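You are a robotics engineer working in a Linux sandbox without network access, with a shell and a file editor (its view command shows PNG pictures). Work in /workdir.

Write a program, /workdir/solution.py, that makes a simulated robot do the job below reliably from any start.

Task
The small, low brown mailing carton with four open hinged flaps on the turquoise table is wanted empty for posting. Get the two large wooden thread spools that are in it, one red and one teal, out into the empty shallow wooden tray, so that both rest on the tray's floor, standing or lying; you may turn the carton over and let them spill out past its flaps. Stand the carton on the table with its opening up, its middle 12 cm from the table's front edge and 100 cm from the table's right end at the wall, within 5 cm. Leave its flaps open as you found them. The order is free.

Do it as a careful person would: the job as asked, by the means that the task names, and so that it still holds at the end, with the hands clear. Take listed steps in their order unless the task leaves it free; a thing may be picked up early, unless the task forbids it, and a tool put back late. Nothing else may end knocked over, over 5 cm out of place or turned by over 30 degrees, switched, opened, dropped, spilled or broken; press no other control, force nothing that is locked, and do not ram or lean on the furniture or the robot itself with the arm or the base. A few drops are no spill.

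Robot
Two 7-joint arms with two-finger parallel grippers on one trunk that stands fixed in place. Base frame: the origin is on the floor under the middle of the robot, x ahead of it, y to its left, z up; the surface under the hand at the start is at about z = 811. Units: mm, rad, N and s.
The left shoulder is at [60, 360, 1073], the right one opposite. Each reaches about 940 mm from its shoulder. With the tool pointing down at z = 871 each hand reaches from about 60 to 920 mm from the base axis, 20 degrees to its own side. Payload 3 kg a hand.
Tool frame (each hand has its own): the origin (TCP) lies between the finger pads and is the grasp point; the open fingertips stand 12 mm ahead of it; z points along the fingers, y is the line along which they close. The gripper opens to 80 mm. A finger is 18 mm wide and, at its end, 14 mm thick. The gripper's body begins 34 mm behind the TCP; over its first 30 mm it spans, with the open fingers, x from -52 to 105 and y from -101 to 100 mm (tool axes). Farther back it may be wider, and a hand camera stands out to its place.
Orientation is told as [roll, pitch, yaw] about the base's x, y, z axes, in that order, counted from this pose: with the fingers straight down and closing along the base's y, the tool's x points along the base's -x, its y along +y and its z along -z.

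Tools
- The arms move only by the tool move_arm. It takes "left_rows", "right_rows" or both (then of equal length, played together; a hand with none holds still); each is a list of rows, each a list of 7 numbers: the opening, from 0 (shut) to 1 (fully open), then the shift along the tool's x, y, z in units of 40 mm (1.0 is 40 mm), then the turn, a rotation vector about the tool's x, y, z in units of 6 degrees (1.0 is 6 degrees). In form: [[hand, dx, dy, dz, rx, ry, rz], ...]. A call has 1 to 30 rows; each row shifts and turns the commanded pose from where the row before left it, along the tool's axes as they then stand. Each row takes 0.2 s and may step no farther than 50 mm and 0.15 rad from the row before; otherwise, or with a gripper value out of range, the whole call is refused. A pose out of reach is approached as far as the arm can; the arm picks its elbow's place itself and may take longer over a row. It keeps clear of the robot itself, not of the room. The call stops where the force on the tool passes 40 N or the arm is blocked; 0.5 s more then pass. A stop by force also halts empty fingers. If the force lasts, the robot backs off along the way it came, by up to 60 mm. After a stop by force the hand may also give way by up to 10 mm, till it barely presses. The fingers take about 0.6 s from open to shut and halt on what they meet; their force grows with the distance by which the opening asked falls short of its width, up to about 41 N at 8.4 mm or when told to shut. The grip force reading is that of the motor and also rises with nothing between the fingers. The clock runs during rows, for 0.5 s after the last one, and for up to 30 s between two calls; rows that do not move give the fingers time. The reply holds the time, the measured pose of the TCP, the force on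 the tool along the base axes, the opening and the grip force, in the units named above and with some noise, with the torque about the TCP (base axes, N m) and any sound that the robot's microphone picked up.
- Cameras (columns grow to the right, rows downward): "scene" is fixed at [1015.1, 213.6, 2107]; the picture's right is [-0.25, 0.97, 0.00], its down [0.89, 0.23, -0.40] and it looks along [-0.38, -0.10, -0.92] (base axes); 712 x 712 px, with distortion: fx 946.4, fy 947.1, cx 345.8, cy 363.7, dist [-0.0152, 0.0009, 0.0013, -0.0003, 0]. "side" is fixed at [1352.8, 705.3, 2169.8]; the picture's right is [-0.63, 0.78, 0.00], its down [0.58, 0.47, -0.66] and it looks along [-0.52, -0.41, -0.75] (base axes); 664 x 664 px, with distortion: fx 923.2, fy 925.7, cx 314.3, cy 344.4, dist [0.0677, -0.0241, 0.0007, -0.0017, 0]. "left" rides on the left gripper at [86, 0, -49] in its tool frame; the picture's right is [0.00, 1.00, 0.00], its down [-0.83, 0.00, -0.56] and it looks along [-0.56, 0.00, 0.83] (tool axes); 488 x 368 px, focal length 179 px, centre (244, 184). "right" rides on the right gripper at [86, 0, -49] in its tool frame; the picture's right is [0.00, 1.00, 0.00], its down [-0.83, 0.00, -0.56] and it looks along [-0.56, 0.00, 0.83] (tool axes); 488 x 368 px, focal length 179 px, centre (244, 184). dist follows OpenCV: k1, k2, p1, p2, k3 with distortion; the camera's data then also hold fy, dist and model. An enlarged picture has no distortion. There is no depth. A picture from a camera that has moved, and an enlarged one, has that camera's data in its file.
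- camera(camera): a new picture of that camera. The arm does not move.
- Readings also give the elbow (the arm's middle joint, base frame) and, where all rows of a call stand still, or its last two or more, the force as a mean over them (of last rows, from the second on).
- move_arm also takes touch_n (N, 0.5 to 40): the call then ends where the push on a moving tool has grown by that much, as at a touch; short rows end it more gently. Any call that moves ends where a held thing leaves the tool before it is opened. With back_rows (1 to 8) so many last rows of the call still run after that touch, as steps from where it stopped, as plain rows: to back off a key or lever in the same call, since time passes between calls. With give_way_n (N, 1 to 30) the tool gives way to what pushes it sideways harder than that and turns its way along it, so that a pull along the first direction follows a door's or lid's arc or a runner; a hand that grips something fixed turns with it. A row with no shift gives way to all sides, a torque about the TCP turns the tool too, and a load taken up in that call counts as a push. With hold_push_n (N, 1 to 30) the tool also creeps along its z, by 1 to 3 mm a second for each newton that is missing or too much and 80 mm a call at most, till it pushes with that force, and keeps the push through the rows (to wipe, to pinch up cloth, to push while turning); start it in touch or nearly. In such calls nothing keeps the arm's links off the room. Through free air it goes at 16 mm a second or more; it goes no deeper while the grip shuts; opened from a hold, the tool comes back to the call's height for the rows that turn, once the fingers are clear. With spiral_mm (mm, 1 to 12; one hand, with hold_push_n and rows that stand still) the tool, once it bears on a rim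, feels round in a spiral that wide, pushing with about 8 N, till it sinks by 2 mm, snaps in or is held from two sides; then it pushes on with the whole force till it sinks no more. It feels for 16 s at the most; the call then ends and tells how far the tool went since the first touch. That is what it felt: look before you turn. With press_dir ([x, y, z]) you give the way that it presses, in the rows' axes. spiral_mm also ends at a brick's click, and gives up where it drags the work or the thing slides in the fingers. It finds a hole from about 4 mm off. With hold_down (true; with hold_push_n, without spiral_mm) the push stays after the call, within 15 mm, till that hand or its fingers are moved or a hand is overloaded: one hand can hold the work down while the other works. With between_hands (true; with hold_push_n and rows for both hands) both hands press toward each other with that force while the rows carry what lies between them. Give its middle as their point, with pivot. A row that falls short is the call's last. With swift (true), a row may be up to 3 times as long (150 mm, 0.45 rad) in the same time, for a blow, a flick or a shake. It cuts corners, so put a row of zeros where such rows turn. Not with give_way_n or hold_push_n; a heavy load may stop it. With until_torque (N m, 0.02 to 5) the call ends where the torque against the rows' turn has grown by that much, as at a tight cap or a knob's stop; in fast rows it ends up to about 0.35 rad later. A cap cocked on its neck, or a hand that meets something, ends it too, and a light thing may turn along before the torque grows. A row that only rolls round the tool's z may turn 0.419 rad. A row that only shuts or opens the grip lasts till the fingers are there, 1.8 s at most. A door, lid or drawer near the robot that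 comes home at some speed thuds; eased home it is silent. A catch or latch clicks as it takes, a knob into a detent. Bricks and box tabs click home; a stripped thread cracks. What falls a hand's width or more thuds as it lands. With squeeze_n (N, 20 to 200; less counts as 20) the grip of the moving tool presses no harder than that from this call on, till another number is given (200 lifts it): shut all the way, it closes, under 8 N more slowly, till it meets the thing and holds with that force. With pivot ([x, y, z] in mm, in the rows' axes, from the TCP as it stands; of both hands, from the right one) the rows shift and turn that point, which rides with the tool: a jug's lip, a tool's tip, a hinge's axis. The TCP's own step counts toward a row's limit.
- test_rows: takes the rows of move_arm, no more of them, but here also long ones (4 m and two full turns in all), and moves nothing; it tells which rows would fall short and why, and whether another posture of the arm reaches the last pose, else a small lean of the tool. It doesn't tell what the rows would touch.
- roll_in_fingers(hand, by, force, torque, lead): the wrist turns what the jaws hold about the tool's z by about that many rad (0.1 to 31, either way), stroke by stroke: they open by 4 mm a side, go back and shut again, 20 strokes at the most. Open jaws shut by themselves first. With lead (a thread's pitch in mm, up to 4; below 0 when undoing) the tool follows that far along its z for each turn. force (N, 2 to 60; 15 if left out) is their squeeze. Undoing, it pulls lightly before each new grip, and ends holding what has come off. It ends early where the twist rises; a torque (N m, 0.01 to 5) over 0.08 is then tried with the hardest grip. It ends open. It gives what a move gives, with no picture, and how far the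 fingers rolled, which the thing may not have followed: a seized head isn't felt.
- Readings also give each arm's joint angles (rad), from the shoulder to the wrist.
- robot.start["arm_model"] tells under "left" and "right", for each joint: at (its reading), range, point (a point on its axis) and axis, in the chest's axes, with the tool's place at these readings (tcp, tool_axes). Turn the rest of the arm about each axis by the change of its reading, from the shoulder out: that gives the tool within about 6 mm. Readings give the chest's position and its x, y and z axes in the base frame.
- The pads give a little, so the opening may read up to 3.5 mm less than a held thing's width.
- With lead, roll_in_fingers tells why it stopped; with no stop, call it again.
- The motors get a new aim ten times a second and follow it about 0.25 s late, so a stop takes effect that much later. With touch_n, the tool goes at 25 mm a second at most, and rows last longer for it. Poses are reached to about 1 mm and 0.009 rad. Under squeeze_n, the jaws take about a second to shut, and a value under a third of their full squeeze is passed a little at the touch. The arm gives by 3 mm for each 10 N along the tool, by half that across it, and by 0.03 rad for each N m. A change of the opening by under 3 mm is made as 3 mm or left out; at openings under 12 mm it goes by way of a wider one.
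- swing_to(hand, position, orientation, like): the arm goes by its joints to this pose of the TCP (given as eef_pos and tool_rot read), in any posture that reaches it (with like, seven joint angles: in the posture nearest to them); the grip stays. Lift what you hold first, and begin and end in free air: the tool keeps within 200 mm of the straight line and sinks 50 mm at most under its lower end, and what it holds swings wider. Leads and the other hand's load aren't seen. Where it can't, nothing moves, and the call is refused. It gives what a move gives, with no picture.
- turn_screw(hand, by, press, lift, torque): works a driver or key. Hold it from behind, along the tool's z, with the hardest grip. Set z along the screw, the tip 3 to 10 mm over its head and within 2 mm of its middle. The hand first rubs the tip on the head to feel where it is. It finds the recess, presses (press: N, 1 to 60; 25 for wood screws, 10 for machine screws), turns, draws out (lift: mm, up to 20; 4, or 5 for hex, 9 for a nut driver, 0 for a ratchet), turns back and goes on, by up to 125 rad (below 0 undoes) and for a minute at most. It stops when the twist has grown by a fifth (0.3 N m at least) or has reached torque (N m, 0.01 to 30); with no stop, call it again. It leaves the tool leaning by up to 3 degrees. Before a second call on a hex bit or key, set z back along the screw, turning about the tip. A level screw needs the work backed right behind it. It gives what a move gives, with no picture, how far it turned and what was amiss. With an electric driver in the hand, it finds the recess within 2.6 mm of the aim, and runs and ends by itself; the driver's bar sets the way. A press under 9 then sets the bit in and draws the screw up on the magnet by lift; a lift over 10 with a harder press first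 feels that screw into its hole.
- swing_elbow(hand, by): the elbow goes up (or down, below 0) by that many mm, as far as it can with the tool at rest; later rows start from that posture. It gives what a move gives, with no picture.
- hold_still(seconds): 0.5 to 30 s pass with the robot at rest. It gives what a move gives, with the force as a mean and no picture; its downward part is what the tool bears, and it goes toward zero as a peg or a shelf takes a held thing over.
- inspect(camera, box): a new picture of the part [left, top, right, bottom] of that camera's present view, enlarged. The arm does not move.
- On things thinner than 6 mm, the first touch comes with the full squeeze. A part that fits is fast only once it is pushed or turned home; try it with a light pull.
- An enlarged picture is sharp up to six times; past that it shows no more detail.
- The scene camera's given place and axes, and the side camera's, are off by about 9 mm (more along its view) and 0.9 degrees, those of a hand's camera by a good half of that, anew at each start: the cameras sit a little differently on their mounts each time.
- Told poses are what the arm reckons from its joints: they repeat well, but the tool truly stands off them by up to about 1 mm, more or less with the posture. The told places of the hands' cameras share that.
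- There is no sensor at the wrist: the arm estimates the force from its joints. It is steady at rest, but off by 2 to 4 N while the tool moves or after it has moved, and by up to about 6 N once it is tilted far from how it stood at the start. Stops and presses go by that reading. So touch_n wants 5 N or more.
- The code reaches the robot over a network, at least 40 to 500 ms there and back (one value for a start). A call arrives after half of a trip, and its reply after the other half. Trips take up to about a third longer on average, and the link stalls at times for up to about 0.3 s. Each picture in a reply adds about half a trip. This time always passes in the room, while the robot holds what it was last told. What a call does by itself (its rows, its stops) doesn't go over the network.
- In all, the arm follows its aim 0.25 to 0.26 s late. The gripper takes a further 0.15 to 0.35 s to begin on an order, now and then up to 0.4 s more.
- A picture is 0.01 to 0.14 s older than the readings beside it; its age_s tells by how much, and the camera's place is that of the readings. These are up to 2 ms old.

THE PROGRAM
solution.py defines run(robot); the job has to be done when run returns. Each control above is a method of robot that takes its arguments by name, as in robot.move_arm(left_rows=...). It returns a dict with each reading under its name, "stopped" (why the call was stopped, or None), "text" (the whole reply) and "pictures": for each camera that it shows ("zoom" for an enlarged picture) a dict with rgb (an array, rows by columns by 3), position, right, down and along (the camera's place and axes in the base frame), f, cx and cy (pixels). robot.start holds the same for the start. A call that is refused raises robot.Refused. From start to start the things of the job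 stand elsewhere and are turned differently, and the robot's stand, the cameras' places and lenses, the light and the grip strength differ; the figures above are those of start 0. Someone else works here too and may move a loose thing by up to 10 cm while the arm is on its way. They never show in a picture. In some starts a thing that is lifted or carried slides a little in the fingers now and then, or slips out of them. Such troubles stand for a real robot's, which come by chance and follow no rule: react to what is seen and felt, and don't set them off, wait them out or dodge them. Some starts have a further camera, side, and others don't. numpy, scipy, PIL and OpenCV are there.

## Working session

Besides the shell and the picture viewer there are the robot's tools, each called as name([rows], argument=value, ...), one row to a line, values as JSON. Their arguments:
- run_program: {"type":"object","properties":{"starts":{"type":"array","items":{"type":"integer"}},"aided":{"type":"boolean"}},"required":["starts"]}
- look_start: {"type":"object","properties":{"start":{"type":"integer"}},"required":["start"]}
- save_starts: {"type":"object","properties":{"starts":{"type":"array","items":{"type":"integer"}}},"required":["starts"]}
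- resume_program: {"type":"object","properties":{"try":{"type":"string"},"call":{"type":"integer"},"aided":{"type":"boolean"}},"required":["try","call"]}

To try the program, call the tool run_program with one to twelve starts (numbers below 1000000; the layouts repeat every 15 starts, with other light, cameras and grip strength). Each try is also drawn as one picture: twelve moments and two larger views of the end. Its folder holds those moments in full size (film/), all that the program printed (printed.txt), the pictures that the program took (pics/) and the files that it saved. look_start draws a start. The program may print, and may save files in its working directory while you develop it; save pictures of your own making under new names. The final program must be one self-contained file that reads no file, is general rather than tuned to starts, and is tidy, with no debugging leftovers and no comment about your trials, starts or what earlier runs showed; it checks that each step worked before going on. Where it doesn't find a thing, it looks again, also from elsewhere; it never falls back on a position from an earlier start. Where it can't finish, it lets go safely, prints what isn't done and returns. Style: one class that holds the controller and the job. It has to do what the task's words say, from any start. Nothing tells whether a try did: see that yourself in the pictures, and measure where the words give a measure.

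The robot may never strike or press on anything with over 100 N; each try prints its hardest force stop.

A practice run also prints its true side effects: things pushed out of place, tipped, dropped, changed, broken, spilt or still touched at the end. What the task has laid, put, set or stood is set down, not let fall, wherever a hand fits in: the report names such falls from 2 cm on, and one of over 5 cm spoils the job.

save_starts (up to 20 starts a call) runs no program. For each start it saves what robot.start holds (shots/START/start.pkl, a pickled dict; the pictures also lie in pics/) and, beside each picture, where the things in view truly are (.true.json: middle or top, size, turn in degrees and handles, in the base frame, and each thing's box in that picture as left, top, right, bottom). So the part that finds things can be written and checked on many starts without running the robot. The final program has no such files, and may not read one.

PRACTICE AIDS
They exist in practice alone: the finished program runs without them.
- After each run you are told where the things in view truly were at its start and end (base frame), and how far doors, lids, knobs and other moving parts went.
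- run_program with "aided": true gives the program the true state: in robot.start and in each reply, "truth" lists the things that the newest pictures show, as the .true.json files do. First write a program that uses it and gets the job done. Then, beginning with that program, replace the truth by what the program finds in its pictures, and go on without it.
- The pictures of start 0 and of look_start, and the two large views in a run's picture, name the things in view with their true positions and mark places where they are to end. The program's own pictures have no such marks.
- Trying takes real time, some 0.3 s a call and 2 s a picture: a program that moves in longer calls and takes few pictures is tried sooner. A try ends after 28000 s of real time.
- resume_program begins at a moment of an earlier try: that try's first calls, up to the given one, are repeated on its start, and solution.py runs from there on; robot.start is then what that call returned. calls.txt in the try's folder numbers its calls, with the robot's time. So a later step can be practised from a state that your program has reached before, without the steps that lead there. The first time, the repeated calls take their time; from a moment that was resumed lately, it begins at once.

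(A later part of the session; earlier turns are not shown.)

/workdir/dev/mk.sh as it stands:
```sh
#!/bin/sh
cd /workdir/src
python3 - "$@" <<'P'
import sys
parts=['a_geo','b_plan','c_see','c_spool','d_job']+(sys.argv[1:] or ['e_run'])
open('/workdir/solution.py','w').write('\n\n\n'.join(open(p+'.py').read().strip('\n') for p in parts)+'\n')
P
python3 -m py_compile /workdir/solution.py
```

run_program(starts=[151,152,155,156,160], aided=true)

```text
start 151: the program ran to its end; ended at 204 s after 83 calls; force stops 0; side effects: none; picture: runs/032_start151/film.png
truly, at the start (base frame, mm): large wooden thread spool middle [605.0, 31.0, 843.0], turned -2.0 degrees; wool tray top [615.0, -270.0, 816.0], turned -90.0 degrees; large wooden thread spool middle [603.0, -25.0, 843.0], turned -2.0 degrees; mailing carton middle [604.0, 3.0, 859.0], turned -2.0 degrees; turquoise table top top [840.0, -100.0, 811.0], turned -90.0 degrees; mailing carton back flap middle [607.0, 102.0, 948.0], turned to 110.0 degrees (shut 0.0, open 170.0); cream sewing machine pattern dial middle [779.0, 142.0, 991.0], turned to 0.0 degrees (shut 0.0, open 90.0); small plastic thread spool middle [840.0, 225.0, 1072.0], turned -11.0 degrees; cream sewing machine start button middle [795.0, 382.0, 1011.0], slid to -0.0 (shut 0.0, open 4.0); mailing carton front flap middle [600.0, -123.0, 919.0], turned to 165.2 degrees (shut 0.0, open 170.0); cream sewing machine stitch length dial middle [779.0, 142.0, 916.0], turned to 90.0 degrees (shut 0.0, open 180.0); cream sewing machine foot lifter middle [798.0, 415.0, 986.0], turned to 0.0 degrees (shut 0.0, open 55.0); mailing carton left flap middle [470.0, 7.0, 943.0], turned to 110.0 degrees (shut 0.0, open 170.0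); cream sewing machine middle [840.0, 260.0, 935.0], turned -90.0 degrees; white carton front flap middle [825.0, -346.0, 1042.0], turned to 62.0 degrees (shut 0.0, open 170.0); cream sewing machine bobbin cover middle [773.0, 365.0, 862.0], slid to 0.0 (shut 0.0, open 40.0)
truly, at the end (base frame, mm): large wooden thread spool middle [652.0, -293.0, 844.0], turned -146.0 degrees; wool tray top [615.0, -270.0, 816.0], turned -90.0 degrees; large wooden thread spool middle [572.0, -287.0, 834.0], turned -67.0 degrees; mailing carton middle [596.0, 205.0, 859.0], turned -2.0 degrees; turquoise table top top [840.0, -100.0, 811.0], turned -90.0 degrees; white carton front flap middle [825.0, -346.0, 1042.0], turned to 62.0 degrees (shut 0.0, open 170.0); wool tray middle [615.0, -270.0, 836.0], turned -90.0 degrees; white carton left flap middle [915.0, -257.0, 984.0], turned to -0.0 degrees (shut 0.0, open 170.0); quilt block middle [798.0, -132.0, 813.0], turned -86.0 degrees; white carton middle [917.0, -344.0, 899.0], turned -89.0 degrees; white carton right flap middle [920.0, -530.0, 1028.0], turned to 132.0 degrees (shut 0.0, open 170.0); rolled tape measure middle [775.0, -545.0, 820.0], turned -90.0 degrees; mailing carton front flap middle [592.0, 79.0, 919.0], turned to 165.3 degrees (shut 0.0, open 170.0); white carton back flap middle [1042.0, -342.0, 1048.0], turned to 95.0 degrees (shut 0.0, open 170.0); wound bobbin middle [890.0, -100.0, 817.0], turned -90.0 degrees; ovenware carton front flap middle [709.0, 626.0, 1079.0], turned to -0.0 degrees (shut 0.0, open 170.0)
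truly, parts that move: mailing carton back flap turns from 0 (shut) to 170 (open) degrees: 110 at the start, 110 to 110 on the way, 110 at the end; cream sewing machine pattern dial turns from 0 (shut) to 90 (open) degrees: 0 at the start, 0 to 0 on the way, 0 at the end; cream sewing machine start button slides from 0 (shut) to 4 (open) mm: -0 at the start, -0 to -0 on the way, -0 at the end; mailing carton front flap turns from 0 (shut) to 170 (open) degrees: 165.2 at the start, 165.2 to 165.3 on the way, 165.3 at the end; cream sewing machine stitch length dial turns from 0 (shut) to 180 (open) degrees: 90 at the start, 90 to 90 on the way, 90 at the end; cream sewing machine foot lifter turns from 0 (shut) to 55 (open) degrees: 0 at the start, 0 to 0 on the way, 0 at the end; mailing carton left flap turns from 0 (shut) to 170 (open) degrees: 110 at the start, 109 to 110 on the way, 109 at the end; white carton front flap turns from 0 (shut) to 170 (open) degrees: 62 at the start, 62 to 62 on the way, 62 at the end
Done.

start 152: the program ran to its end; ended at 270 s after 101 calls; force stops 0; side effects: none; picture: runs/032_start152/film.png
truly, at the start (base frame, mm): large wooden thread spool middle [668.0, 136.0, 843.0], turned -90.0 degrees; wool tray top [665.0, -220.0, 816.0], turned -90.0 degrees; large wooden thread spool middle [612.0, 136.0, 843.0], turned -90.0 degrees; mailing carton middle [640.0, 136.0, 859.0], turned -90.0 degrees; turquoise table top top [890.0, -50.0, 811.0], turned -90.0 degrees; mailing carton left flap middle [640.0, 270.0, 943.0], turned to 110.0 degrees (shut 0.0, open 170.0); mailing carton front flap middle [514.0, 136.0, 919.0], turned to 165.2 degrees (shut 0.0, open 170.0); mailing carton right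 flap middle [640.0, 1.0, 943.0], turned to 110.0 degrees (shut 0.0, open 170.0); mailing carton back flap middle [740.0, 136.0, 948.0], turned to 110.0 degrees (shut 0.0, open 170.0); cream sewing machine pattern dial middle [829.0, 192.0, 991.0], turned to 0.0 degrees (shut 0.0, open 90.0); white carton front flap middle [875.0, -296.0, 1042.0], turned to 62.0 degrees (shut 0.0, open 170.0); cream sewing machine stitch length dial middle [829.0, 192.0, 916.0], turned to 90.0 degrees (shut 0.0, open 180.0); wool tray middle [665.0, -220.0, 836.0], turned -90.0 degrees; small plastic thread spool middle [890.0, 275.0, 1072.0], turned -11.0 degrees; cream sewing machine start button middle [845.0, 432.0, 1011.0], slid to -0.0 (shut 0.0, open 4.0); cream sewing machine power switch middle [801.0, 165.0, 837.0], turned to -0.0 degrees (shut 0.0, open 40.0)
truly, at the end (base frame, mm): large wooden thread spool middle [665.0, -220.0, 844.0], turned -93.0 degrees; wool tray top [665.0, -220.0, 816.0], turned -90.0 degrees; large wooden thread spool middle [709.0, -131.0, 844.0], turned -137.0 degrees; mailing carton middle [659.0, 254.0, 859.0], turned -90.0 degrees; turquoise table top top [890.0, -50.0, 811.0], turned -90.0 degrees; white carton front flap middle [875.0, -296.0, 1042.0], turned to 62.0 degrees (shut 0.0, open 170.0); wool tray middle [665.0, -220.0, 836.0], turned -90.0 degrees; white carton left flap middle [965.0, -207.0, 984.0], turned to -0.0 degrees (shut 0.0, open 170.0); mailing carton right flap middle [658.0, 120.0, 943.0], turned to 110.3 degrees (shut 0.0, open 170.0); quilt block middle [848.0, -82.0, 813.0], turned -86.0 degrees; notions card middle [917.0, -296.0, 818.0], turned -90.0 degrees; white carton middle [967.0, -294.0, 899.0],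 turned -89.0 degrees; rolled tape measure middle [825.0, -495.0, 820.0], turned -90.0 degrees; white carton right flap middle [970.0, -480.0, 1028.0], turned to 132.0 degrees (shut 0.0, open 170.0); quilt block middle [850.0, 40.0, 813.0], turned -90.0 degrees; wound bobbin middle [940.0, -50.0, 817.0], turned -90.0 degrees
truly, parts that move: mailing carton left flap turns from 0 (shut) to 170 (open) degrees: 110 at the start, 110 to 110 on the way, 110 at the end; mailing carton front flap turns from 0 (shut) to 170 (open) degrees: 165.2 at the start, 165.2 to 165.6 on the way, 165.6 at the end; mailing carton right flap turns from 0 (shut) to 170 (open) degrees: 110 at the start, 110 to 110.3 on the way, 110.3 at the end; mailing carton back flap turns from 0 (shut) to 170 (open) degrees: 110 at the start, 110 to 110 on the way, 110 at the end; cream sewing machine pattern dial turns from 0 (shut) to 90 (open) degrees: 0 at the start, 0 to 0 on the way, 0 at the end; white carton front flap turns from 0 (shut) to 170 (open) degrees: 62 at the start, 62 to 62 on the way, 62 at the end; cream sewing machine stitch length dial turns from 0 (shut) to 180 (open) degrees: 90 at the start, 90 to 90 on the way, 90 at the end; cream sewing machine start button slides from 0 (shut) to 4 (open) mm: -0 at the start, -0 to -0 on the way, -0 at the end
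Done.

start 155: the program ran to its end; ended at 267 s after 101 calls; force stops 0; side effects: none; picture: runs/032_start155/film.png
truly, at the start (base frame, mm): large wooden thread spool middle [642.0, 109.0, 843.0], turned 179.0 degrees; wool tray top [665.0, -220.0, 816.0], turned -90.0 degrees; large wooden thread spool middle [644.0, 165.0, 843.0], turned 179.0 degrees; mailing carton middle [643.0, 137.0, 859.0], turned 179.0 degrees; turquoise table top top [890.0, -50.0, 811.0], turned -90.0 degrees; mailing carton right flap middle [509.0, 140.0, 943.0], turned to 110.0 degrees (shut 0.0, open 170.0); mailing carton front flap middle [646.0, 263.0, 919.0], turned to 165.2 degrees (shut 0.0, open 170.0); mailing carton back flap middle [641.0, 37.0, 948.0], turned to 110.0 degrees (shut 0.0, open 170.0); wool tray middle [665.0, -220.0, 836.0], turned -90.0 degrees; mailing carton left flap middle [777.0, 134.0, 943.0], turned to 110.0 degrees (shut 0.0, open 170.0); cream sewing machine pattern dial middle [829.0, 192.0, 991.0], turned to 0.0 degrees (shut 0.0, open 90.0); cream sewing machine stitch length dial middle [829.0, 192.0, 916.0], turned to 90.0 degrees (shut 0.0, open 180.0); small plastic thread spool middle [890.0, 275.0, 1072.0], turned -11.0 degrees; white carton front flap middle [875.0, -296.0, 1042.0], turned to 62.0 degrees (shut 0.0, open 170.0); cream sewing machine start button middle [845.0, 432.0, 1011.0], slid to -0.0 (shut 0.0, open 4.0); cream sewing machine foot lifter middle [848.0, 465.0, 986.0], turned to 0.0 degrees (shut 0.0, open 55.0)
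truly, at the end (base frame, mm): large wooden thread spool middle [652.0, -303.0, 844.0], turned -166.0 degrees; wool tray top [665.0, -220.0, 816.0], turned -90.0 degrees; large wooden thread spool middle [665.0, -220.0, 844.0], turned -172.0 degrees; mailing carton middle [645.0, 256.0, 859.0], turned 179.0 degrees; turquoise table top top [890.0, -50.0, 811.0], turned -90.0 degrees; white carton front flap middle [875.0, -296.0, 1042.0], turned to 62.0 degrees (shut 0.0, open 170.0); wool tray middle [665.0, -220.0, 836.0], turned -90.0 degrees; white carton left flap middle [965.0, -207.0, 984.0], turned to -0.0 degrees (shut 0.0, open 170.0); quilt block middle [848.0, -82.0, 813.0], turned -86.0 degrees; white carton middle [967.0, -294.0, 899.0], turned -89.0 degrees; notions card middle [917.0, -296.0, 818.0], turned -90.0 degrees; white carton right flap middle [970.0, -480.0, 1028.0], turned to 132.0 degrees (shut 0.0, open 170.0); notions card middle [920.0, -378.0, 818.0], turned -90.0 degrees; rolled tape measure middle [825.0, -495.0, 820.0], turned -90.0 degrees; white carton back flap middle [1092.0, -292.0, 1048.0], turned to 95.0 degrees (shut 0.0, open 170.0); wound bobbin middle [940.0, -50.0, 817.0], turned -90.0 degrees
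truly, parts that move: mailing carton right flap turns from 0 (shut) to 170 (open) degrees: 110 at the start, 108.9 to 110.1 on the way, 108.9 at the end; mailing carton front flap turns from 0 (shut) to 170 (open) degrees: 165.2 at the start, 165.2 to 165.4 on the way, 165.4 at the end; mailing carton back flap turns from 0 (shut) to 170 (open) degrees: 110 at the start, 110 to 110 on the way, 110 at the end; mailing carton left flap turns from 0 (shut) to 170 (open) degrees: 110 at the start, 110 to 110 on the way, 110 at the end; cream sewing machine pattern dial turns from 0 (shut) to 90 (open) degrees: 0 at the start, 0 to 0 on the way, 0 at the end; cream sewing machine stitch length dial turns from 0 (shut) to 180 (open) degrees: 90 at the start, 90 to 90 on the way, 90 at the end; white carton front flap turns from 0 (shut) to 170 (open) degrees: 62 at the start, 62 to 62 on the way, 62 at the end; cream sewing machine start button slides from 0 (shut) to 4 (open) mm: -0 at the start, -0 to -0 on the way, -0 at the end
Done.

start 156: the program ran to its end; ended at 186 s after 85 calls; force stops 0; side effects: none; picture: runs/032_start156/film.png
truly, at the start (base frame, mm): large wooden thread spool middle [638.0, 110.0, 843.0], turned -90.0 degrees; wool tray top [615.0, -220.0, 816.0], turned -90.0 degrees; large wooden thread spool middle [582.0, 110.0, 843.0], turned -90.0 degrees; mailing carton middle [610.0, 110.0, 859.0], turned -90.0 degrees; turquoise table top top [840.0, -50.0, 811.0], turned -90.0 degrees; mailing carton left flap middle [610.0, 244.0, 943.0], turned to 110.0 degrees (shut 0.0, open 170.0); mailing carton front flap middle [484.0, 110.0, 919.0], turned to 165.2 degrees (shut 0.0, open 170.0); mailing carton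 right flap middle [610.0, -25.0, 943.0], turned to 110.0 degrees (shut 0.0, open 170.0); mailing carton back flap middle [710.0, 110.0, 948.0], turned to 110.0 degrees (shut 0.0, open 170.0); cream sewing machine pattern dial middle [779.0, 192.0, 991.0], turned to 0.0 degrees (shut 0.0, open 90.0); white carton front flap middle [825.0, -296.0, 1042.0], turned to 62.0 degrees (shut 0.0, open 170.0); small plastic thread spool middle [840.0, 275.0, 1072.0], turned -11.0 degrees; wool tray middle [615.0, -220.0, 836.0], turned -90.0 degrees; cream sewing machine stitch length dial middle [779.0, 192.0, 916.0], turned to 90.0 degrees (shut 0.0, open 180.0); cream sewing machine start button middle [795.0, 432.0, 1011.0], slid to -0.0 (shut 0.0, open 4.0); cream sewing machine handwheel middle [840.0, 130.0, 991.0], turned to 0.0 degrees (shut 0.0, open 360.0)
truly, at the end (base frame, mm): large wooden thread spool middle [596.0, -301.0, 844.0], turned -123.0 degrees; wool tray top [615.0, -220.0, 816.0], turned -90.0 degrees; large wooden thread spool middle [615.0, -219.0, 844.0], turned -90.0 degrees; mailing carton middle [608.0, 255.0, 859.0], turned -90.0 degrees; turquoise table top top [840.0, -50.0, 811.0], turned -90.0 degrees; white carton front flap middle [825.0, -296.0, 1042.0], turned to 62.0 degrees (shut 0.0, open 170.0); wool tray middle [615.0, -220.0, 836.0], turned -90.0 degrees; white carton left flap middle [915.0, -207.0, 984.0], turned to -0.0 degrees (shut 0.0, open 170.0); mailing carton right flap middle [609.0, 120.0, 943.0], turned to 110.7 degrees (shut 0.0, open 170.0); quilt block middle [798.0, -82.0, 813.0], turned -86.0 degrees; notions card middle [867.0, -296.0, 818.0], turned -90.0 degrees; white carton middle [917.0, -294.0, 899.0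], turned -89.0 degrees; notions card middle [870.0, -378.0, 818.0], turned -90.0 degrees; ovenware carton front flap middle [709.0, 676.0, 1079.0], turned to -0.0 degrees (shut 0.0, open 170.0); rolled tape measure middle [775.0, -495.0, 820.0], turned -90.0 degrees; white carton right flap middle [920.0, -480.0, 1028.0], turned to 132.0 degrees (shut 0.0, open 170.0)
truly, parts that move: mailing carton left flap turns from 0 (shut) to 170 (open) degrees: 110 at the start, 110 to 110 on the way, 110 at the end; mailing carton front flap turns from 0 (shut) to 170 (open) degrees: 165.2 at the start, 165.2 to 165.3 on the way, 165.3 at the end; mailing carton right flap turns from 0 (shut) to 170 (open) degrees: 110 at the start, 110 to 110.8 on the way, 110.7 at the end; mailing carton back flap turns from 0 (shut) to 170 (open) degrees: 110 at the start, 110 to 110 on the way, 110 at the end; cream sewing machine pattern dial turns from 0 (shut) to 90 (open) degrees: 0 at the start, 0 to 0 on the way, 0 at the end; white carton front flap turns from 0 (shut) to 170 (open) degrees: 62 at the start, 62 to 62 on the way, 62 at the end; cream sewing machine stitch length dial turns from 0 (shut) to 180 (open) degrees: 90 at the start, 90 to 90 on the way, 90 at the end; cream sewing machine start button slides from 0 (shut) to 4 (open) mm: -0 at the start, -0 to -0 on the way, -0 at the end
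Done.

start 160: the program ran to its end; ended at 456 s after 201 calls; force stops 0; side effects: none; picture: runs/032_start160/film.png
truly, at the start (base frame, mm): large wooden thread spool middle [688.0, 110.0, 843.0], turned -90.0 degrees; wool tray top [665.0, -220.0, 816.0], turned -90.0 degrees; large wooden thread spool middle [632.0, 110.0, 843.0], turned -90.0 degrees; mailing carton middle [660.0, 110.0, 859.0], turned -90.0 degrees; turquoise table top top [890.0, -50.0, 811.0], turned -90.0 degrees; mailing carton right flap middle [660.0, -25.0, 943.0], turned to 110.0 degrees (shut 0.0, open 170.0); wool tray middle [665.0, -220.0, 836.0], turned -90.0 degrees; mailing carton left flap middle [660.0, 244.0, 943.0], turned to 110.0 degrees (shut 0.0, open 170.0); white carton front flap middle [875.0, -296.0, 1042.0], turned to 62.0 degrees (shut 0.0, open 170.0); mailing carton front flap middle [534.0, 110.0, 919.0], turned to 165.2 degrees (shut 0.0, open 170.0); white carton left flap middle [965.0, -207.0, 984.0], turned to -0.0 degrees (shut 0.0, open 170.0); cream sewing machine start button middle [845.0, 432.0, 1011.0], slid to -0.0 (shut 0.0, open 4.0); mailing carton back flap middle [760.0, 110.0, 948.0], turned to 110.0 degrees (shut 0.0, open 170.0); cream sewing machine pattern dial middle [829.0, 192.0, 991.0], turned to 0.0 degrees (shut 0.0, open 90.0); small plastic thread spool middle [890.0, 275.0, 1072.0], turned -11.0 degrees; quilt block middle [848.0, -82.0, 813.0], turned -86.0 degrees
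truly, at the end (base frame, mm): large wooden thread spool middle [664.0, -221.0, 844.0], turned -96.0 degrees; wool tray top [665.0, -220.0, 816.0], turned -90.0 degrees; large wooden thread spool middle [651.0, -305.0, 834.0], turned 122.0 degrees; mailing carton middle [659.0, 253.0, 859.0], turned -90.0 degrees; turquoise table top top [890.0, -50.0, 811.0], turned -90.0 degrees; white carton front flap middle [875.0, -296.0, 1042.0], turned to 62.0 degrees (shut 0.0, open 170.0); wool tray middle [665.0, -220.0, 836.0], turned -90.0 degrees; white carton left flap middle [965.0, -207.0, 984.0], turned to -0.0 degrees (shut 0.0, open 170.0); mailing carton right flap middle [659.0, 117.0, 942.0], turned to 113.8 degrees (shut 0.0, open 170.0); quilt block middle [848.0, -82.0, 813.0], turned -86.0 degrees; notions card middle [917.0, -296.0, 818.0], turned -90.0 degrees; white carton middle [967.0, -294.0, 899.0], turned -89.0 degrees; notions card middle [920.0, -378.0, 818.0], turned -90.0 degrees; rolled tape measure middle [825.0, -495.0, 820.0], turned -90.0 degrees; white carton right flap middle [970.0, -480.0, 1028.0], turned to 132.0 degrees (shut 0.0, open 170.0); quilt block middle [850.0, 40.0, 813.0], turned -90.0 degrees
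truly, parts that move: mailing carton right flap turns from 0 (shut) to 170 (open) degrees: 110 at the start, 110 to 121.2 on the way, 113.8 at the end; mailing carton left flap turns from 0 (shut) to 170 (open) degrees: 110 at the start, 110 to 110.1 on the way, 110.1 at the end; white carton front flap turns from 0 (shut) to 170 (open) degrees: 62 at the start, 62 to 62 on the way, 62 at the end; mailing carton front flap turns from 0 (shut) to 170 (open) degrees: 165.2 at the start, 165.2 to 165.5 on the way, 165.5 at the end; white carton left flap turns from 0 (shut) to 170 (open) degrees: -0 at the start, -0 to -0 on the way, -0 at the end; cream sewing machine start button slides from 0 (shut) to 4 (open) mm: -0 at the start, -0 to -0 on the way, -0 at the end; mailing carton back flap turns from 0 (shut) to 170 (open) degrees: 110 at the start, 110 to 110.1 on the way, 110.1 at the end; cream sewing machine pattern dial turns from 0 (shut) to 90 (open) degrees: 0 at the start, 0 to 0 on the way, 0 at the end
Done.
```

```bash
cd /workdir; dev/mk.sh; cmp solution.py final_v5.py && echo "final restored"; python3 dev/rep.py 032; grep -n -E "ACT|left the tool|THUD|MOVED|stopped|spool [RT]" runs/032_start160/log.txt | cut -c1-230
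```

```text
final restored
032_start151 grasp(7.3) set(23.2) SLIP grasp(7.4) set(13.1) flap(20.0) | sup 0.85 0.65 sperr 1.2 166 110 110 109/165 109 111 108 | END [] miss 11.6 t 203.1 pics 26
032_start152 grasp(7.2) MOVED grasp(7.2) set(25.9) grasp(6.6) set(12.8) flap(20.0) | sup 0.88 0.51 sperr 0.8 164 110 110 110/165 110 111 111 | END [] miss 1.2 t 268.9 pics 33
032_start155 grasp(7.3) SLIP grasp(7.2) set(18.8) grasp(6.8) set(22.2) SLIP flap(20.0) | sup 0.76 0.66 sperr 0.8 164 110 110 110/164 110 110 110 | END [] miss 13.2 t 266.4 pics 32
032_start156 grasp(7.2) set(30.1) grasp(6.9) set(13.2) flap(20.0) | sup 0.81 0.63 sperr 0.7 164 111 110 110/164 111 111 110 | END [] miss 1.0 t 186.2 pics 27
032_start160 grasp(7.3) SLIP grasp(6.9) SLIP grasp(6.6) SLIP grasp(6.9) set(21.2) flap(20.0) rake(5.3) grasp(6.5) set(13.6) flap(20.0) flap(20.0) | sup 0.87 0.68 sperr 2.5 165 111 111 110/165 114 111 111 | END [] miss 0.9 t 455.6 pics 63
17:  spool R [-28.5  -0.4  32. ] [0.0, 0.0, 1.0] c 5.5 s 1.16 err [ 0.9 -1.1  0. ] tilt 0
18:  spool T [27.2 -0.8 32. ] [0.0, 0.0, 1.0] c 4.6 s 1.18 err [ 1.1 -0.8  0. ] tilt 0
21:ACT grasp [633.9 111.7 852.3] [-24.4  -3.3  17.9] gap 7.3
30:    go r [ 651.5  100.4 1035.6] [-25.  -3.  18.] err [ 12.4  10.7 -55.7] w 0.0 F [1.3, -0.5, -0.9] t 50.2 dq 1 q3 2 ey 159 stopped in row 8 (right hand): the held thing left the tool; the commanded pose is now the THUD 
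44:  spool T [11.9 13.8 32. ] [0.0, 0.0, 1.0] c 2.5 s 1.02 err [ 1.4 -0.5  0. ] tilt 0
45:  spool R [-29.   -0.7  32. ] [0.0, 0.0, 1.0] c 5.1 s 1.06 err [ 1.2 -0.9  0. ] tilt 0
48:ACT grasp [650.7  99.2 854.4] [158.5  -1.8  11. ] gap 6.9
57:    go r [648.8  99.7 940.9] [159.  -2.  11.] err [   2.    -1.9 -148.4] w 0.0 F [0.5, -0.6, 0.4] t 94.1 dq 2 q3 3 ey 170 stopped in row 4 (right hand): the held thing left the tool; the commanded pose is now the  
71:  spool R [-28.9  -0.6  32. ] [0.0, 0.0, 1.0] c 3.3 s 0.99 err [ 1.3 -1.2  0. ] tilt 0
72:  spool T [11.6  5.7 32. ] [0.0, 0.0, 1.0] c 2.5 s 1.00 err [ 1.7 -0.7  0. ] tilt 0
75:ACT grasp [649.5 102.2 852.6] [-179.9    0.4   11.4] gap 6.6
84:    go r [ 641.9  101.5 1088.4] [180.   1.  11.] err [-0.9 -0.5  0.3] w 27.3 F [-0.2, -0.5, 0.5] t 139.3 dq 0 q3 0 ey 148 stopped in row 11 (right hand): the held thing left the tool; the commanded pose is now th THUD 
98:  spool T [33.7 56.2 23. ] [-0.32, -0.95, 0.0] c 42.7 s 0.94 err [ 0.8 -0.2  0. ] tilt 90
99:  spool R [-29.4  -0.6  32. ] [0.0, 0.0, 1.0] c 6.5 s 1.13 err [ 1.9 -1.4  0. ] tilt 0
102:ACT grasp [689.1 105.6 852.5] [149.9   2.5  29.8] gap 6.9
114:ACT set [ 665.5 -223.6  853.7] [144.7   2.3  29.8] gap 21.2
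124:    go r [ 665.3 -224.1  853.3] [145.   2.  30.] err [-0.2 -0.5 13.6] w 36.9 F [-0.4, 0.0, 2.2] t 197.2 dq 5 q3 -6 ey 60 stopped in row 1 (right hand): the force on the tool changed by as much as was asked; the   
141:  spool R tray [0.0, 0.0, 1.0] c 10.0 s 0.97 err [ 0.4 -1.4  0. ] tilt 0
142:  spool T [28.4 57.8 23. ] [-0.31, -0.95, 0.0] c 42.6 s 0.99 err [1.1 0.3 1. ] tilt 90
145:ACT flap [660.6 -37.2 970.3] [  0.1 -20.9   0. ] gap 20.0
169:  spool T [28.7 58.  23. ] [-0.32, -0.95, 0.0] c 42.7 s 0.99 err [1.1 0.1 1. ] tilt 90
170:  spool R tray [0.0, 0.0, 1.0] c 5.1 s 1.05 err [ 0.9 -0.8  0. ] tilt 0
180:ACT rake [583.5   3.6 880.5] [15.3 25.  12.1] gap 5.3
187:    go r [583.3   3.5 869.2] [15. 25. 12.] err [-0.2 -0.1  6.7] w 0.0 F [1.3, -0.7, 1.3] t 289.6 dq 1 q3 1 ey 173 stopped in row 1 (right hand): the force on the tool changed by as much as was asked; the   
203:  spool T [ 1.7 18.2 23. ] [-0.3, -0.95, 0.0] c 52.5 s 0.88 err [ 1.6 -0.7  1. ] tilt 90
204:  spool R tray [0.0, 0.0, 1.0] c 5.4 s 1.06 err [ 0.4 -1.3  0. ] tilt 0
206:ACT grasp [621.7  63.6 846.1] [157.6  -1.8  16.8] gap 6.5
218:ACT set [ 651.9 -304.2  847.2] [118.7  -1.8  17. ] gap 13.6
228:    go r [ 651.5 -304.5  847.6] [119.  -2.  17.] err [-0.4 -0.3 14.4] w 56.2 F [0.8, -1.5, 0.8] t 353.4 dq 3 q3 -4 ey 37 stopped in row 1 (right hand): the force on the tool changed by as much as was asked; the   
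244:  spool T tray [-0.85, -0.53, 0.0] c 49.6 s 0.91 err [ 0.8 -0.1  1. ] tilt 90
245:  spool R tray [0.0, 0.0, 1.0] c 5.5 s 1.11 err [ 0.6 -1.3  0. ] tilt 0
247:ACT flap [623.6 -81.  962.8] [  0.3 -34.1   0. ] gap 20.0
270:  spool T tray [-0.85, -0.53, 0.0] c 50.3 s 0.92 err [0.7 0.2 1. ] tilt 90
271:  spool R tray [0.0, 0.0, 1.0] c 5.2 s 1.04 err [ 0.5 -1.1  0. ] tilt 0
273:ACT flap [623.7 -69.2 968.9] [  0.2 -23.9   0. ] gap 20.0
296:  spool T tray [-0.85, -0.53, 0.0] c 29.7 s 0.58 err [1.2 0.4 1. ] tilt 90
297:  spool R tray [0.0, 0.0, 1.0] c 22.3 s 0.78 err [ 0.6 -2.5  0. ] tilt 0
```

```bash
cd /workdir; sed -n 145,168p runs/032_start160/log.txt | cut -c1-220; echo ...; sed -n 204,300p runs/032_start160/log.txt | grep -v support | cut -c1-220
```

```text
ACT flap [660.6 -37.2 970.3] [  0.1 -20.9   0. ] gap 20.0
    go r [ 661.   -63.9 1074.5] [ -0. -21.   0.] err [0.4 0.  0. ] w 80.1 F [0.4, -0.4, -1.2] t 230.3 dq 0 q3 -1 ey 66   
    go r [ 660.5  -63.9 1040.5] [  0. -21.  -0.] err [-0.1  0.   0.1] w 43.9 F [0.0, -0.9, -0.1] t 231.5 dq 0 q3 -1 ey 69   
    go r [ 660.5  -62.6 1035.7] [  0. -21.  -0.] err [-0.1 -0.4 -0. ] w 43.9 F [-0.6, -0.4, 0.0] t 232.3 dq 0 q3 -1 ey 70   
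  support 0.68 carton 1 shot 32
    go r [659.8 -37.  970.3] [  0. -21.  -0.] err [-0.8  0.2 -0. ] w 43.9 F [0.0, -0.9, -0.4] t 235.8 dq 0 q3 1 ey 86   
    go r [659.6 -36.8 970.6] [  0. -21.  -0.] err [-0.2  0.2  0.3] w 3.1 F [0.3, 0.0, -0.3] t 237.3 dq 0 q3 1 ey 86   
        truth [[664, -221, 844, -96, 0], [631, 50, 833, 162, 90], 'C', [660, 109, 859, -90, 0], 165, 111, 110, 110, 'T', [665, -220]]
    go r [619.9 -69.3 970.8] [  0. -21.  -0.] err [ 0.9 -0.7  0.5] w 3.1 F [0.8, -0.9, -0.6] t 238.7 dq 1 q3 1 ey 69   
        truth [[664, -221, 844, -96, 0], [591, 17, 833, 162, 90], 'C', [620, 77, 859, -90, 0], 165, 111, 110, 110, 'T', [665, -220]]
    go r [619.8 -69.3 970.3] [  0. -21.  -0.] err [-0.1  0.  -0.5] w 43.7 F [0.2, -1.4, -0.4] t 240.4 dq 0 q3 1 ey 69   
    go r [ 619.7  -95.9 1074.4] [  0. -21.  -0.] err [-0. -0.  0.] w 43.7 F [0.8, 0.5, -0.8] t 242.2 dq 0 q3 -1 ey 46   
    go r [ 619.5  -95.8 1074.6] [  0. -21.  -0.] err [-0.2  0.1  0.2] w 79.6 F [0.8, 0.4, -0.6] t 243.6 dq 0 q3 -1 ey 46   
    go r [ 636.  -221.4 1081.2] [-0. -0.  0.] err [ 0.1 -0.2  0.2] w 79.6 F [-0.5, 1.4, -0.4] t 245.0 dq 1 q3 -6 ey 32   
        truth [[664, -221, 844, -96, 0], [591, 17, 833, 162, 90], 'C', [620, 77, 859, -90, 0], 165, 111, 110, 'T', [665, -220]]
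    go r [ 692.1 -236.5 1080.7] [150.  -0.   0.] err [ 0.2 -0.3 -0.3] w 79.6 F [0.1, -1.0, 0.9] t 249.5 dq 1 q3 3 ey 29   
        truth [[664, -221, 844, -96, 0], [591, 17, 833, 162, 90], 'C', [620, 77, 859, -90, 0], 111, 110, 'T', [665, -220]]
    go r [ 646.1   89.2 1081.7] [-155.    0.    0.] err [ 0.1 -0.2  0.7] w 79.6 F [-0.3, 0.2, -0.1] t 251.3 dq 1 q3 2 ey 154   
        truth [[664, -221, 844, -96, 0], [591, 17, 833, 162, 90], 'C', [620, 77, 859, -90, 0], 165, 111, 110, 110, 'T', [665, -220]]
    go r [ 616.2   46.9 1081.3] [85.  0. -0.] err [-0.   0.1  0.3] w 79.6 F [-0.3, -0.9, -0.7] t 255.0 dq 0 q3 -1 ey 125   
    go r [ 593.8   94.3 1081.6] [-35.   0.  -0.] err [-0.5  0.4  0.6] w 79.6 F [-0.4, -0.7, 1.5] t 258.8 dq 1 q3 -1 ey 144   
  support 0.92 tray 2 shot 37
  support 0.91 carton 3 shot 37
LOOK 33 5 tray [ 666.2 -220.9    0. ] carton [620.5  75.2 180.3 164.6 111.6 110.2 110. ] err [ 0.5 -1.8]
...
  spool R tray [0.0, 0.0, 1.0] c 5.4 s 1.06 err [ 0.4 -1.3  0. ] tilt 0
  plan grasp 2.5 [6.5 6.5 6.5 6.3] -> 0 [621.7  63.6 846.1] [157.6  -1.8  16.8] 79 cost 5.9 
ACT grasp [621.7  63.6 846.1] [157.6  -1.8  16.8] gap 6.5
    go r [ 598.1   75.9 1059.8] [158.  -2.  17.] err [-0.2 -0.2  0.1] w 80.1 F [-1.7, 1.0, 1.4] t 325.4 dq 1 q3 2 ey 134   
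        truth [[664, -221, 844, -96, 0], [620, 61, 833, 162, 90], 'C', [623, 80, 859, -90, 0], 165, 121, 110, 110, 'T', [665, -220]]
    go r [ 598.5   75.6 1040.8] [158.  -2.  17.] err [ 0.2 -0.5  0.7] w 80.1 F [-0.1, 0.5, 0.5] t 326.4 dq 1 q3 2 ey 136   
    go r [616.1  67.2 890.3] [158.  -2.  17.] err [-0.2  0.7 -0.4] w 80.1 F [0.0, -0.3, 1.4] t 333.0 dq 1 q3 1 ey 162   
  last look shift [-0.3  0.6  0. ] c 15.1 s 1.14 outline 28.5 shot 44
    go r [621.9  63.8 846.9] [158.  -2.  17.] err [0.2 0.2 0.8] w 80.1 F [-0.9, -0.3, 0.6] t 335.5 dq 0 q3 0 ey 170   
    go r [621.8  63.9 846.7] [158.  -2.  17.] err [-0.1  0.1 -0.2] w 56.2 F [-0.8, -0.1, 0.6] t 337.2 dq 0 q3 0 ey 170   
        truth [[664, -221, 844, -96, 0], [621, 64, 833, 161, 90], 'C', [623, 80, 859, -90, 0], 165, 121, 110, 110, 'T', [665, -220]]
    go r [ 597.8   76.2 1089. ] [158.  -2.  17.] err [-0.5  0.1 -0.7] w 56.2 F [0.5, 0.0, 0.2] t 340.0 dq 1 q3 3 ey 129   
        truth [[664, -221, 844, -96, 0], [597, 76, 1075, 161, 90], 'C', [623, 80, 859, -90, 0], 165, 121, 110, 110, 'T', [665, -220]]
  plan set 5 [13.6 13.6 13.7 13.6] -> 0 [ 651.9 -304.2  847.2] [118.7  -1.8  17. ] 80 cost 2.5 
ACT set [ 651.9 -304.2  847.2] [118.7  -1.8  17. ] gap 13.6
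    go r [ 657.4 -301.1 1089.9] [119.  -2.  17.] err [0.1 0.2 0.1] w 56.2 F [-0.9, 0.4, -0.3] t 344.4 dq 0 q3 -2 ey 21   
        truth [[664, -221, 844, -96, 0], [657, -301, 1077, 123, 90], 'C', [623, 80, 859, -90, 0], 121, 110, 'T', [665, -220]]
    go r [ 657.1 -300.4 1044.7] [119.  -2.  17.] err [-0.2  0.9 -0.5] w 56.2 F [0.6, -0.6, 1.7] t 345.6 dq 0 q3 -2 ey 23   
        truth [[664, -221, 844, -96, 0], [656, -300, 1031, 123, 90], 'C', [623, 80, 859, -90, 0], 121, 110, 'T', [665, -220]]
    go r [ 655.9 -303.3  947.1] [119.  -2.  17.] err [ 1.3 -0.6 -0.1] w 56.2 F [-0.6, -0.5, 0.5] t 346.9 dq 1 q3 -3 ey 29   
        truth [[664, -221, 844, -96, 0], [655, -303, 934, 123, 90], 'C', [623, 80, 859, -90, 0], 121, 'T', [665, -220]]
    go r [ 651.4 -304.5  877.3] [119.  -2.  17.] err [-0.5 -0.3  0.1] w 56.2 F [-0.1, 0.6, -0.1] t 351.2 dq 2 q3 -4 ey 34   
        truth [[664, -221, 844, -96, 0], [651, -304, 864, 123, 90], 'C', [623, 80, 859, -90, 0], 121, 'T', [665, -220]]
    go r [ 651.5 -304.5  847.6] [119.  -2.  17.] err [-0.4 -0.3 14.4] w 56.2 F [0.8, -1.5, 0.8] t 353.4 dq 3 q3 -4 ey 37 stopped in row 1 (right hand): the force on the tool changed by as much as was asked; the   
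        truth [[664, -221, 844, -96, 0], [651, -304, 834, 123, 90], 'C', [623, 80, 859, -90, 0], 121, 'T', [665, -220]]
    go r [ 651.5 -304.5  847.6] [119.  -2.  17.] err [0. 0. 0.] w 80.1 F [0.6, -1.4, 0.7] t 354.5 dq 3 q3 -4 ey 37   
        truth [[664, -221, 844, -96, 0], [651, -305, 834, 122, 90], 'C', [623, 80, 859, -90, 0], 121, 'T', [665, -220]]
    go r [ 657.1 -302.2 1059.9] [119.  -2.  17.] err [ 0.2 -0.7  0.1] w 80.1 F [0.4, 0.2, 1.5] t 357.1 dq 0 q3 -1 ey 21   
        truth [[664, -221, 844, -96, 0], [651, -305, 834, 122, 90], 'C', [623, 80, 859, -90, 0], 121, 110, 'T', [665, -220]]
    go r [ 692.2 -236.5 1080.9] [150.   0.  -0.] err [ 0.2 -0.  -0.1] w 80.1 F [-0.3, -0.5, 0.1] t 358.8 dq 0 q3 1 ey 31   
    go r [ 635.8 -221.4 1080.9] [ 0.  0. -0.] err [-0.2  0.1 -0.1] w 80.1 F [0.0, -0.3, 0.5] t 363.2 dq 0 q3 -3 ey 30   
        truth [[664, -221, 844, -96, 0], [651, -305, 834, 122, 90], 'C', [623, 80, 859, -90, 0], 165, 121, 110, 'T', [665, -220]]
    go r [ 598.7   95.9 1080.1] [-35.  -0.  -0.] err [ 0.1  0.2 -0.9] w 80.1 F [-0.5, 0.3, 0.1] t 365.6 dq 0 q3 0 ey 145   
        truth [[664, -221, 844, -96, 0], [651, -305, 834, 122, 90], 'C', [623, 80, 859, -90, 0], 165, 121, 110, 110, 'T', [665, -220]]
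    go r [ 620.7   48.2 1080.8] [85. -0.  0.] err [ 0.1 -0.4 -0.2] w 80.1 F [0.0, 0.2, -0.7] t 369.6 dq 1 q3 2 ey 124   
    go r [ 650.7   90.4 1081.8] [-155.   -0.    0.] err [ 0.3 -0.8  0.8] w 80.1 F [0.5, -0.6, 0.2] t 373.3 dq 2 q3 3 ey 156   
LOOK 46 5 tray [ 665.9 -221.3   -0. ] carton [622.9  78.8 180.3 164.6 124.1 110.5 109.9] err [-0.1 -1.2]
  spool T tray [-0.85, -0.53, 0.0] c 49.6 s 0.91 err [ 0.8 -0.1  1. ] tilt 90
  spool R tray [0.0, 0.0, 1.0] c 5.5 s 1.11 err [ 0.6 -1.3  0. ] tilt 0
  plan flap 5 [20.  20.  20.   5.9] -> 0 [623.6 -81.  962.8] [  0.3 -34.1   0. ] 44 cost 0.0 
ACT flap [623.6 -81.  962.8] [  0.3 -34.1   0. ] gap 20.0
    go r [ 623.7 -123.1 1083.9] [  0. -34.   0.] err [-0.1 -0.1 -0.3] w 80.1 F [0.1, -0.7, -0.8] t 384.7 dq 1 q3 -5 ey 34   
    go r [ 624.  -123.6 1024.5] [  0. -34.   0.] err [ 0.2 -0.6 -0.5] w 43.9 F [-0.3, -1.1, -1.7] t 386.1 dq 0 q3 1 ey 37   
    go r [ 624.3 -119.9 1021.6] [  0. -34.   0.] err [0.5 0.3 0.8] w 43.9 F [-0.1, -1.2, -0.8] t 386.8 dq 0 q3 1 ey 39   
    go r [623.3 -80.9 962.7] [  0. -34.   0.] err [-0.3  0.1 -0.1] w 43.9 F [-0.5, -0.9, -0.2] t 390.3 dq 1 q3 3 ey 57   
    go r [623.4 -81.1 962.7] [  0. -34.   0.] err [ 0.1 -0.2  0. ] w 13.0 F [-0.7, -0.8, -0.1] t 391.5 dq 1 q3 3 ey 57   
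    go r [623.6 -63.8 971.6] [  0. -19.   0.] err [0.  0.1 0.3] w 13.0 F [-0.9, 0.0, -1.5] t 393.7 dq 1 q3 -1 ey 75   
        truth [[664, -221, 844, -96, 0], [651, -305, 834, 122, 90], 'C', [622, 81, 859, -90, 0], 166, 113, 110, 110, 'T', [665, -220]]
    go r [623.5 -63.7 971.5] [  0. -19.   0.] err [-0.1  0.1 -0.1] w 43.9 F [-0.8, 0.0, -1.5] t 394.9 dq 1 q3 -1 ey 75   
    go r [ 623.2  -88.1 1073.2] [  0. -19.  -0.] err [-0.3 -0.1  0.3] w 43.9 F [-0.4, -0.8, -0.4] t 396.9 dq 1 q3 -3 ey 51   
    go r [ 623.1  -88.1 1073.1] [  0. -19.  -0.] err [-0.1  0.  -0.1] w 80.1 F [-0.5, -0.7, -0.3] t 398.1 dq 1 q3 -3 ey 51   
    go r [ 636.5 -220.8 1081. ] [ 0. -0.  0.] err [0.6 0.5 0. ] w 80.1 F [0.6, 0.2, 0.2] t 400.4 dq 0 q3 -1 ey 29   
        truth [[664, -221, 844, -96, 0], [651, -305, 834, 122, 90], 'C', [622, 81, 859, -90, 0], 166, 113, 110, 'T', [665, -220]]
    go r [ 691.5 -235.8 1080.9] [150.  -0.   0.] err [-0.4  0.5 -0.1] w 80.1 F [-0.6, -1.4, -0.5] t 404.8 dq 1 q3 2 ey 30   
        truth [[664, -221, 844, -96, 0], [651, -305, 834, 122, 90], 'C', [622, 81, 859, -90, 0], 113, 110, 'T', [665, -220]]
    go r [ 650.8   92.9 1080. ] [-155.   -0.   -0.] err [ 0.7  1.5 -1. ] w 80.1 F [-0.4, -1.3, -0.2] t 406.7 dq 1 q3 2 ey 159   
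        truth [[664, -221, 844, -96, 0], [651, -305, 834, 122, 90], 'C', [622, 81, 859, -90, 0], 166, 113, 110, 110, 'T', [665, -220]]
    go r [ 620.6   49.  1080.9] [85.  0.  0.] err [ 0.3  0.1 -0.1] w 80.1 F [-0.7, -0.6, 0.7] t 410.3 dq 0 q3 -1 ey 127   
    go r [ 598.1   96.1 1080.9] [-35.   0.  -0.] err [-0.3  0.1 -0.1] w 80.1 F [0.6, -0.4, -0.2] t 414.9 dq 1 q3 -2 ey 148   
LOOK 52 5 tray [ 665.8 -221.1    0. ] carton [623.1  79.6 180.2 164.4 113.9 110.2 110.3] err [ 1.1 -1.4]
  spool T tray [-0.85, -0.53, 0.0] c 50.3 s 0.92 err [0.7 0.2 1. ] tilt 90
  spool R tray [0.0, 0.0, 1.0] c 5.2 s 1.04 err [ 0.5 -1.1  0. ] tilt 0
  plan flap 5 [20. 20. 20. 20.] -> 0 [623.7 -69.2 968.9] [  0.2 -23.9   0. ] 44 cost 0.0 
ACT flap [623.7 -69.2 968.9] [  0.2 -23.9   0. ] gap 20.0
    go r [ 623.8  -99.8 1077.5] [  0. -24.  -0.] err [-0.  -0.3  0.7] w 80.1 F [0.1, -0.3, -0.6] t 423.2 dq 0 q3 1 ey 42   
    go r [ 624.3  -99.7 1036.6] [ -0. -24.  -0.] err [ 0.5 -0.2 -0.9] w 43.9 F [0.0, -0.3, 0.2] t 424.4 dq 0 q3 2 ey 47   
    go r [ 623.6  -97.4 1032.8] [ -0. -24.  -0.] err [-0.2  0.1 -0.1] w 43.9 F [-0.3, -0.7, -0.7] t 425.2 dq 1 q3 2 ey 48   
    go r [622.8 -68.5 969.4] [ -0. -24.  -0.] err [-0.9  0.7  0.5] w 43.9 F [0.1, 0.4, -1.2] t 428.7 dq 2 q3 4 ey 65   
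    go r [622.7 -68.4 968.9] [  0. -24.   0.] err [-0.1  0.1 -0.5] w 3.4 F [-0.1, 0.9, -1.4] t 429.9 dq 2 q3 4 ey 65   
        truth [[664, -221, 844, -96, 0], [651, -305, 834, 122, 90], 'C', [623, 81, 859, -90, 0], 166, 114, 110, 110, 'T', [665, -220]]
    go r [659.5 104.3 969.1] [  1. -24.   0.] err [0.2 0.3 0.2] w 3.1 F [0.1, -1.3, -0.1] t 433.1 dq 2 q3 3 ey 139   
        truth [[664, -221, 844, -96, 0], [651, -305, 834, 122, 90], 'C', [658, 253, 859, -89, 0], 166, 114, 110, 110, 'T', [665, -220]]
    go r [659.3 104.5 969.1] [  0. -24.   0.] err [-0.2  0.2  0. ] w 43.9 F [0.5, -1.1, 0.0] t 434.4 dq 3 q3 3 ey 140   
        truth [[664, -221, 844, -96, 0], [651, -305, 834, 122, 90], 'C', [659, 253, 859, -90, 0], 166, 114, 110, 110, 'T', [665, -220]]
    go r [ 660.    73.  1076.8] [  0. -24.  -0.] err [ 0.6 -1.2  0. ] w 43.9 F [-1.1, -1.4, -1.7] t 436.4 dq 1 q3 3 ey 113   
    go r [ 659.8   73.  1076.9] [  0. -24.   0.] err [-0.2  0.   0.1] w 79.8 F [-1.2, -1.7, -1.3] t 437.6 dq 1 q3 3 ey 113   
    go r [ 623.7  258.4 1081.2] [-35. -20.  -3.] err [0.1 0.3 0.2] w 79.8 F [-0.6, -1.0, 0.8] t 439.8 dq 1 q3 -1 ey 217   
    go r [ 656.2  222.7 1081. ] [ 83.  13. -15.] err [-0.1 -0.2  0. ] w 79.8 F [-1.1, -0.5, -1.0] t 443.6 dq 3 q3 4 ey 198   
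    go r [ 651.9  231.7 1081.2] [-154.    7.   19.] err [-0.3  0.2  0.2] w 79.8 F [-0.5, -0.1, 0.0] t 447.5 dq 2 q3 2 ey 204   
    go r [ 692.1 -235.6 1081.2] [150.   0.   0.] err [0.3 0.5 0.2] w 79.8 F [0.8, -0.4, 0.1] t 450.4 dq 0 q3 1 ey 31   
        truth [[664, -221, 844, -96, 0], [651, -305, 834, 122, 90], 'C', [659, 253, 859, -90, 0], 114, 'T', [665, -220]]
    go r [ 635.7 -221.3 1081.1] [-0. -0. -0.] err [-0.1 -0.2  0.1] w 79.8 F [0.0, -1.1, -0.3] t 455.6 dq 1 q3 -4 ey 30   
LOOK 58 5 tray [ 665.9 -221.2   -0. ] carton [658.8 251.9 180.5 164.9 114.2 110.7 110.9] err [-0.2 -1.1]
  spool T tray [-0.85, -0.53, 0.0] c 29.7 s 0.58 err [1.2 0.4 1. ] tilt 90
  spool R tray [0.0, 0.0, 1.0] c 22.3 s 0.78 err [ 0.6 -2.5  0. ] tilt 0
END [] miss 0.9 t 455.6 pics 63
```

```bash
cd /workdir; cat > dev/sheet.py <<'EOF'
"""Contact sheet: for each look of a try, the hand camera's view that is most squarely over the carton and the tray."""
import sys, glob, json, numpy as np, cv2
rows = []
for d in sys.argv[2:]:
    calls = [l.split() for l in open(d + '/calls.txt')]
    cams = [i for i, c in enumerate(calls) if c[3] == 'camera']
    pics = sorted(p for p in glob.glob(d + '/pics/*_right.png') if '000_' not in p)
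    assert len(cams) == len(pics), (len(cams), len(pics))
    tiles = []
    for i, p in zip(cams, pics):
        if calls[i - 1][3] == 'move_arm':
            im = cv2.imread(p)[40:300, 114:374].copy()
            im = cv2.resize(im, (200, 200), interpolation=cv2.INTER_AREA)
            cv2.putText(im, '%s %ss' % (d[-3:], calls[i][1]), (3, 14), 0, 0.5, (0, 255, 255), 1)
            tiles.append(im)
    for k in range(0, len(tiles), 6):
        t = tiles[k:k + 6]
        rows.append(np.hstack(t + [np.zeros((200, 200, 3), np.uint8)] * (6 - len(t))))
cv2.imwrite(sys.argv[1], np.vstack(rows))
EOF
python3 dev/sheet.py /tmp/sheet.png runs/030_start151 runs/030_start152 runs/030_start155 runs/031_start156 runs/031_start160
```

```text
(no output)
```

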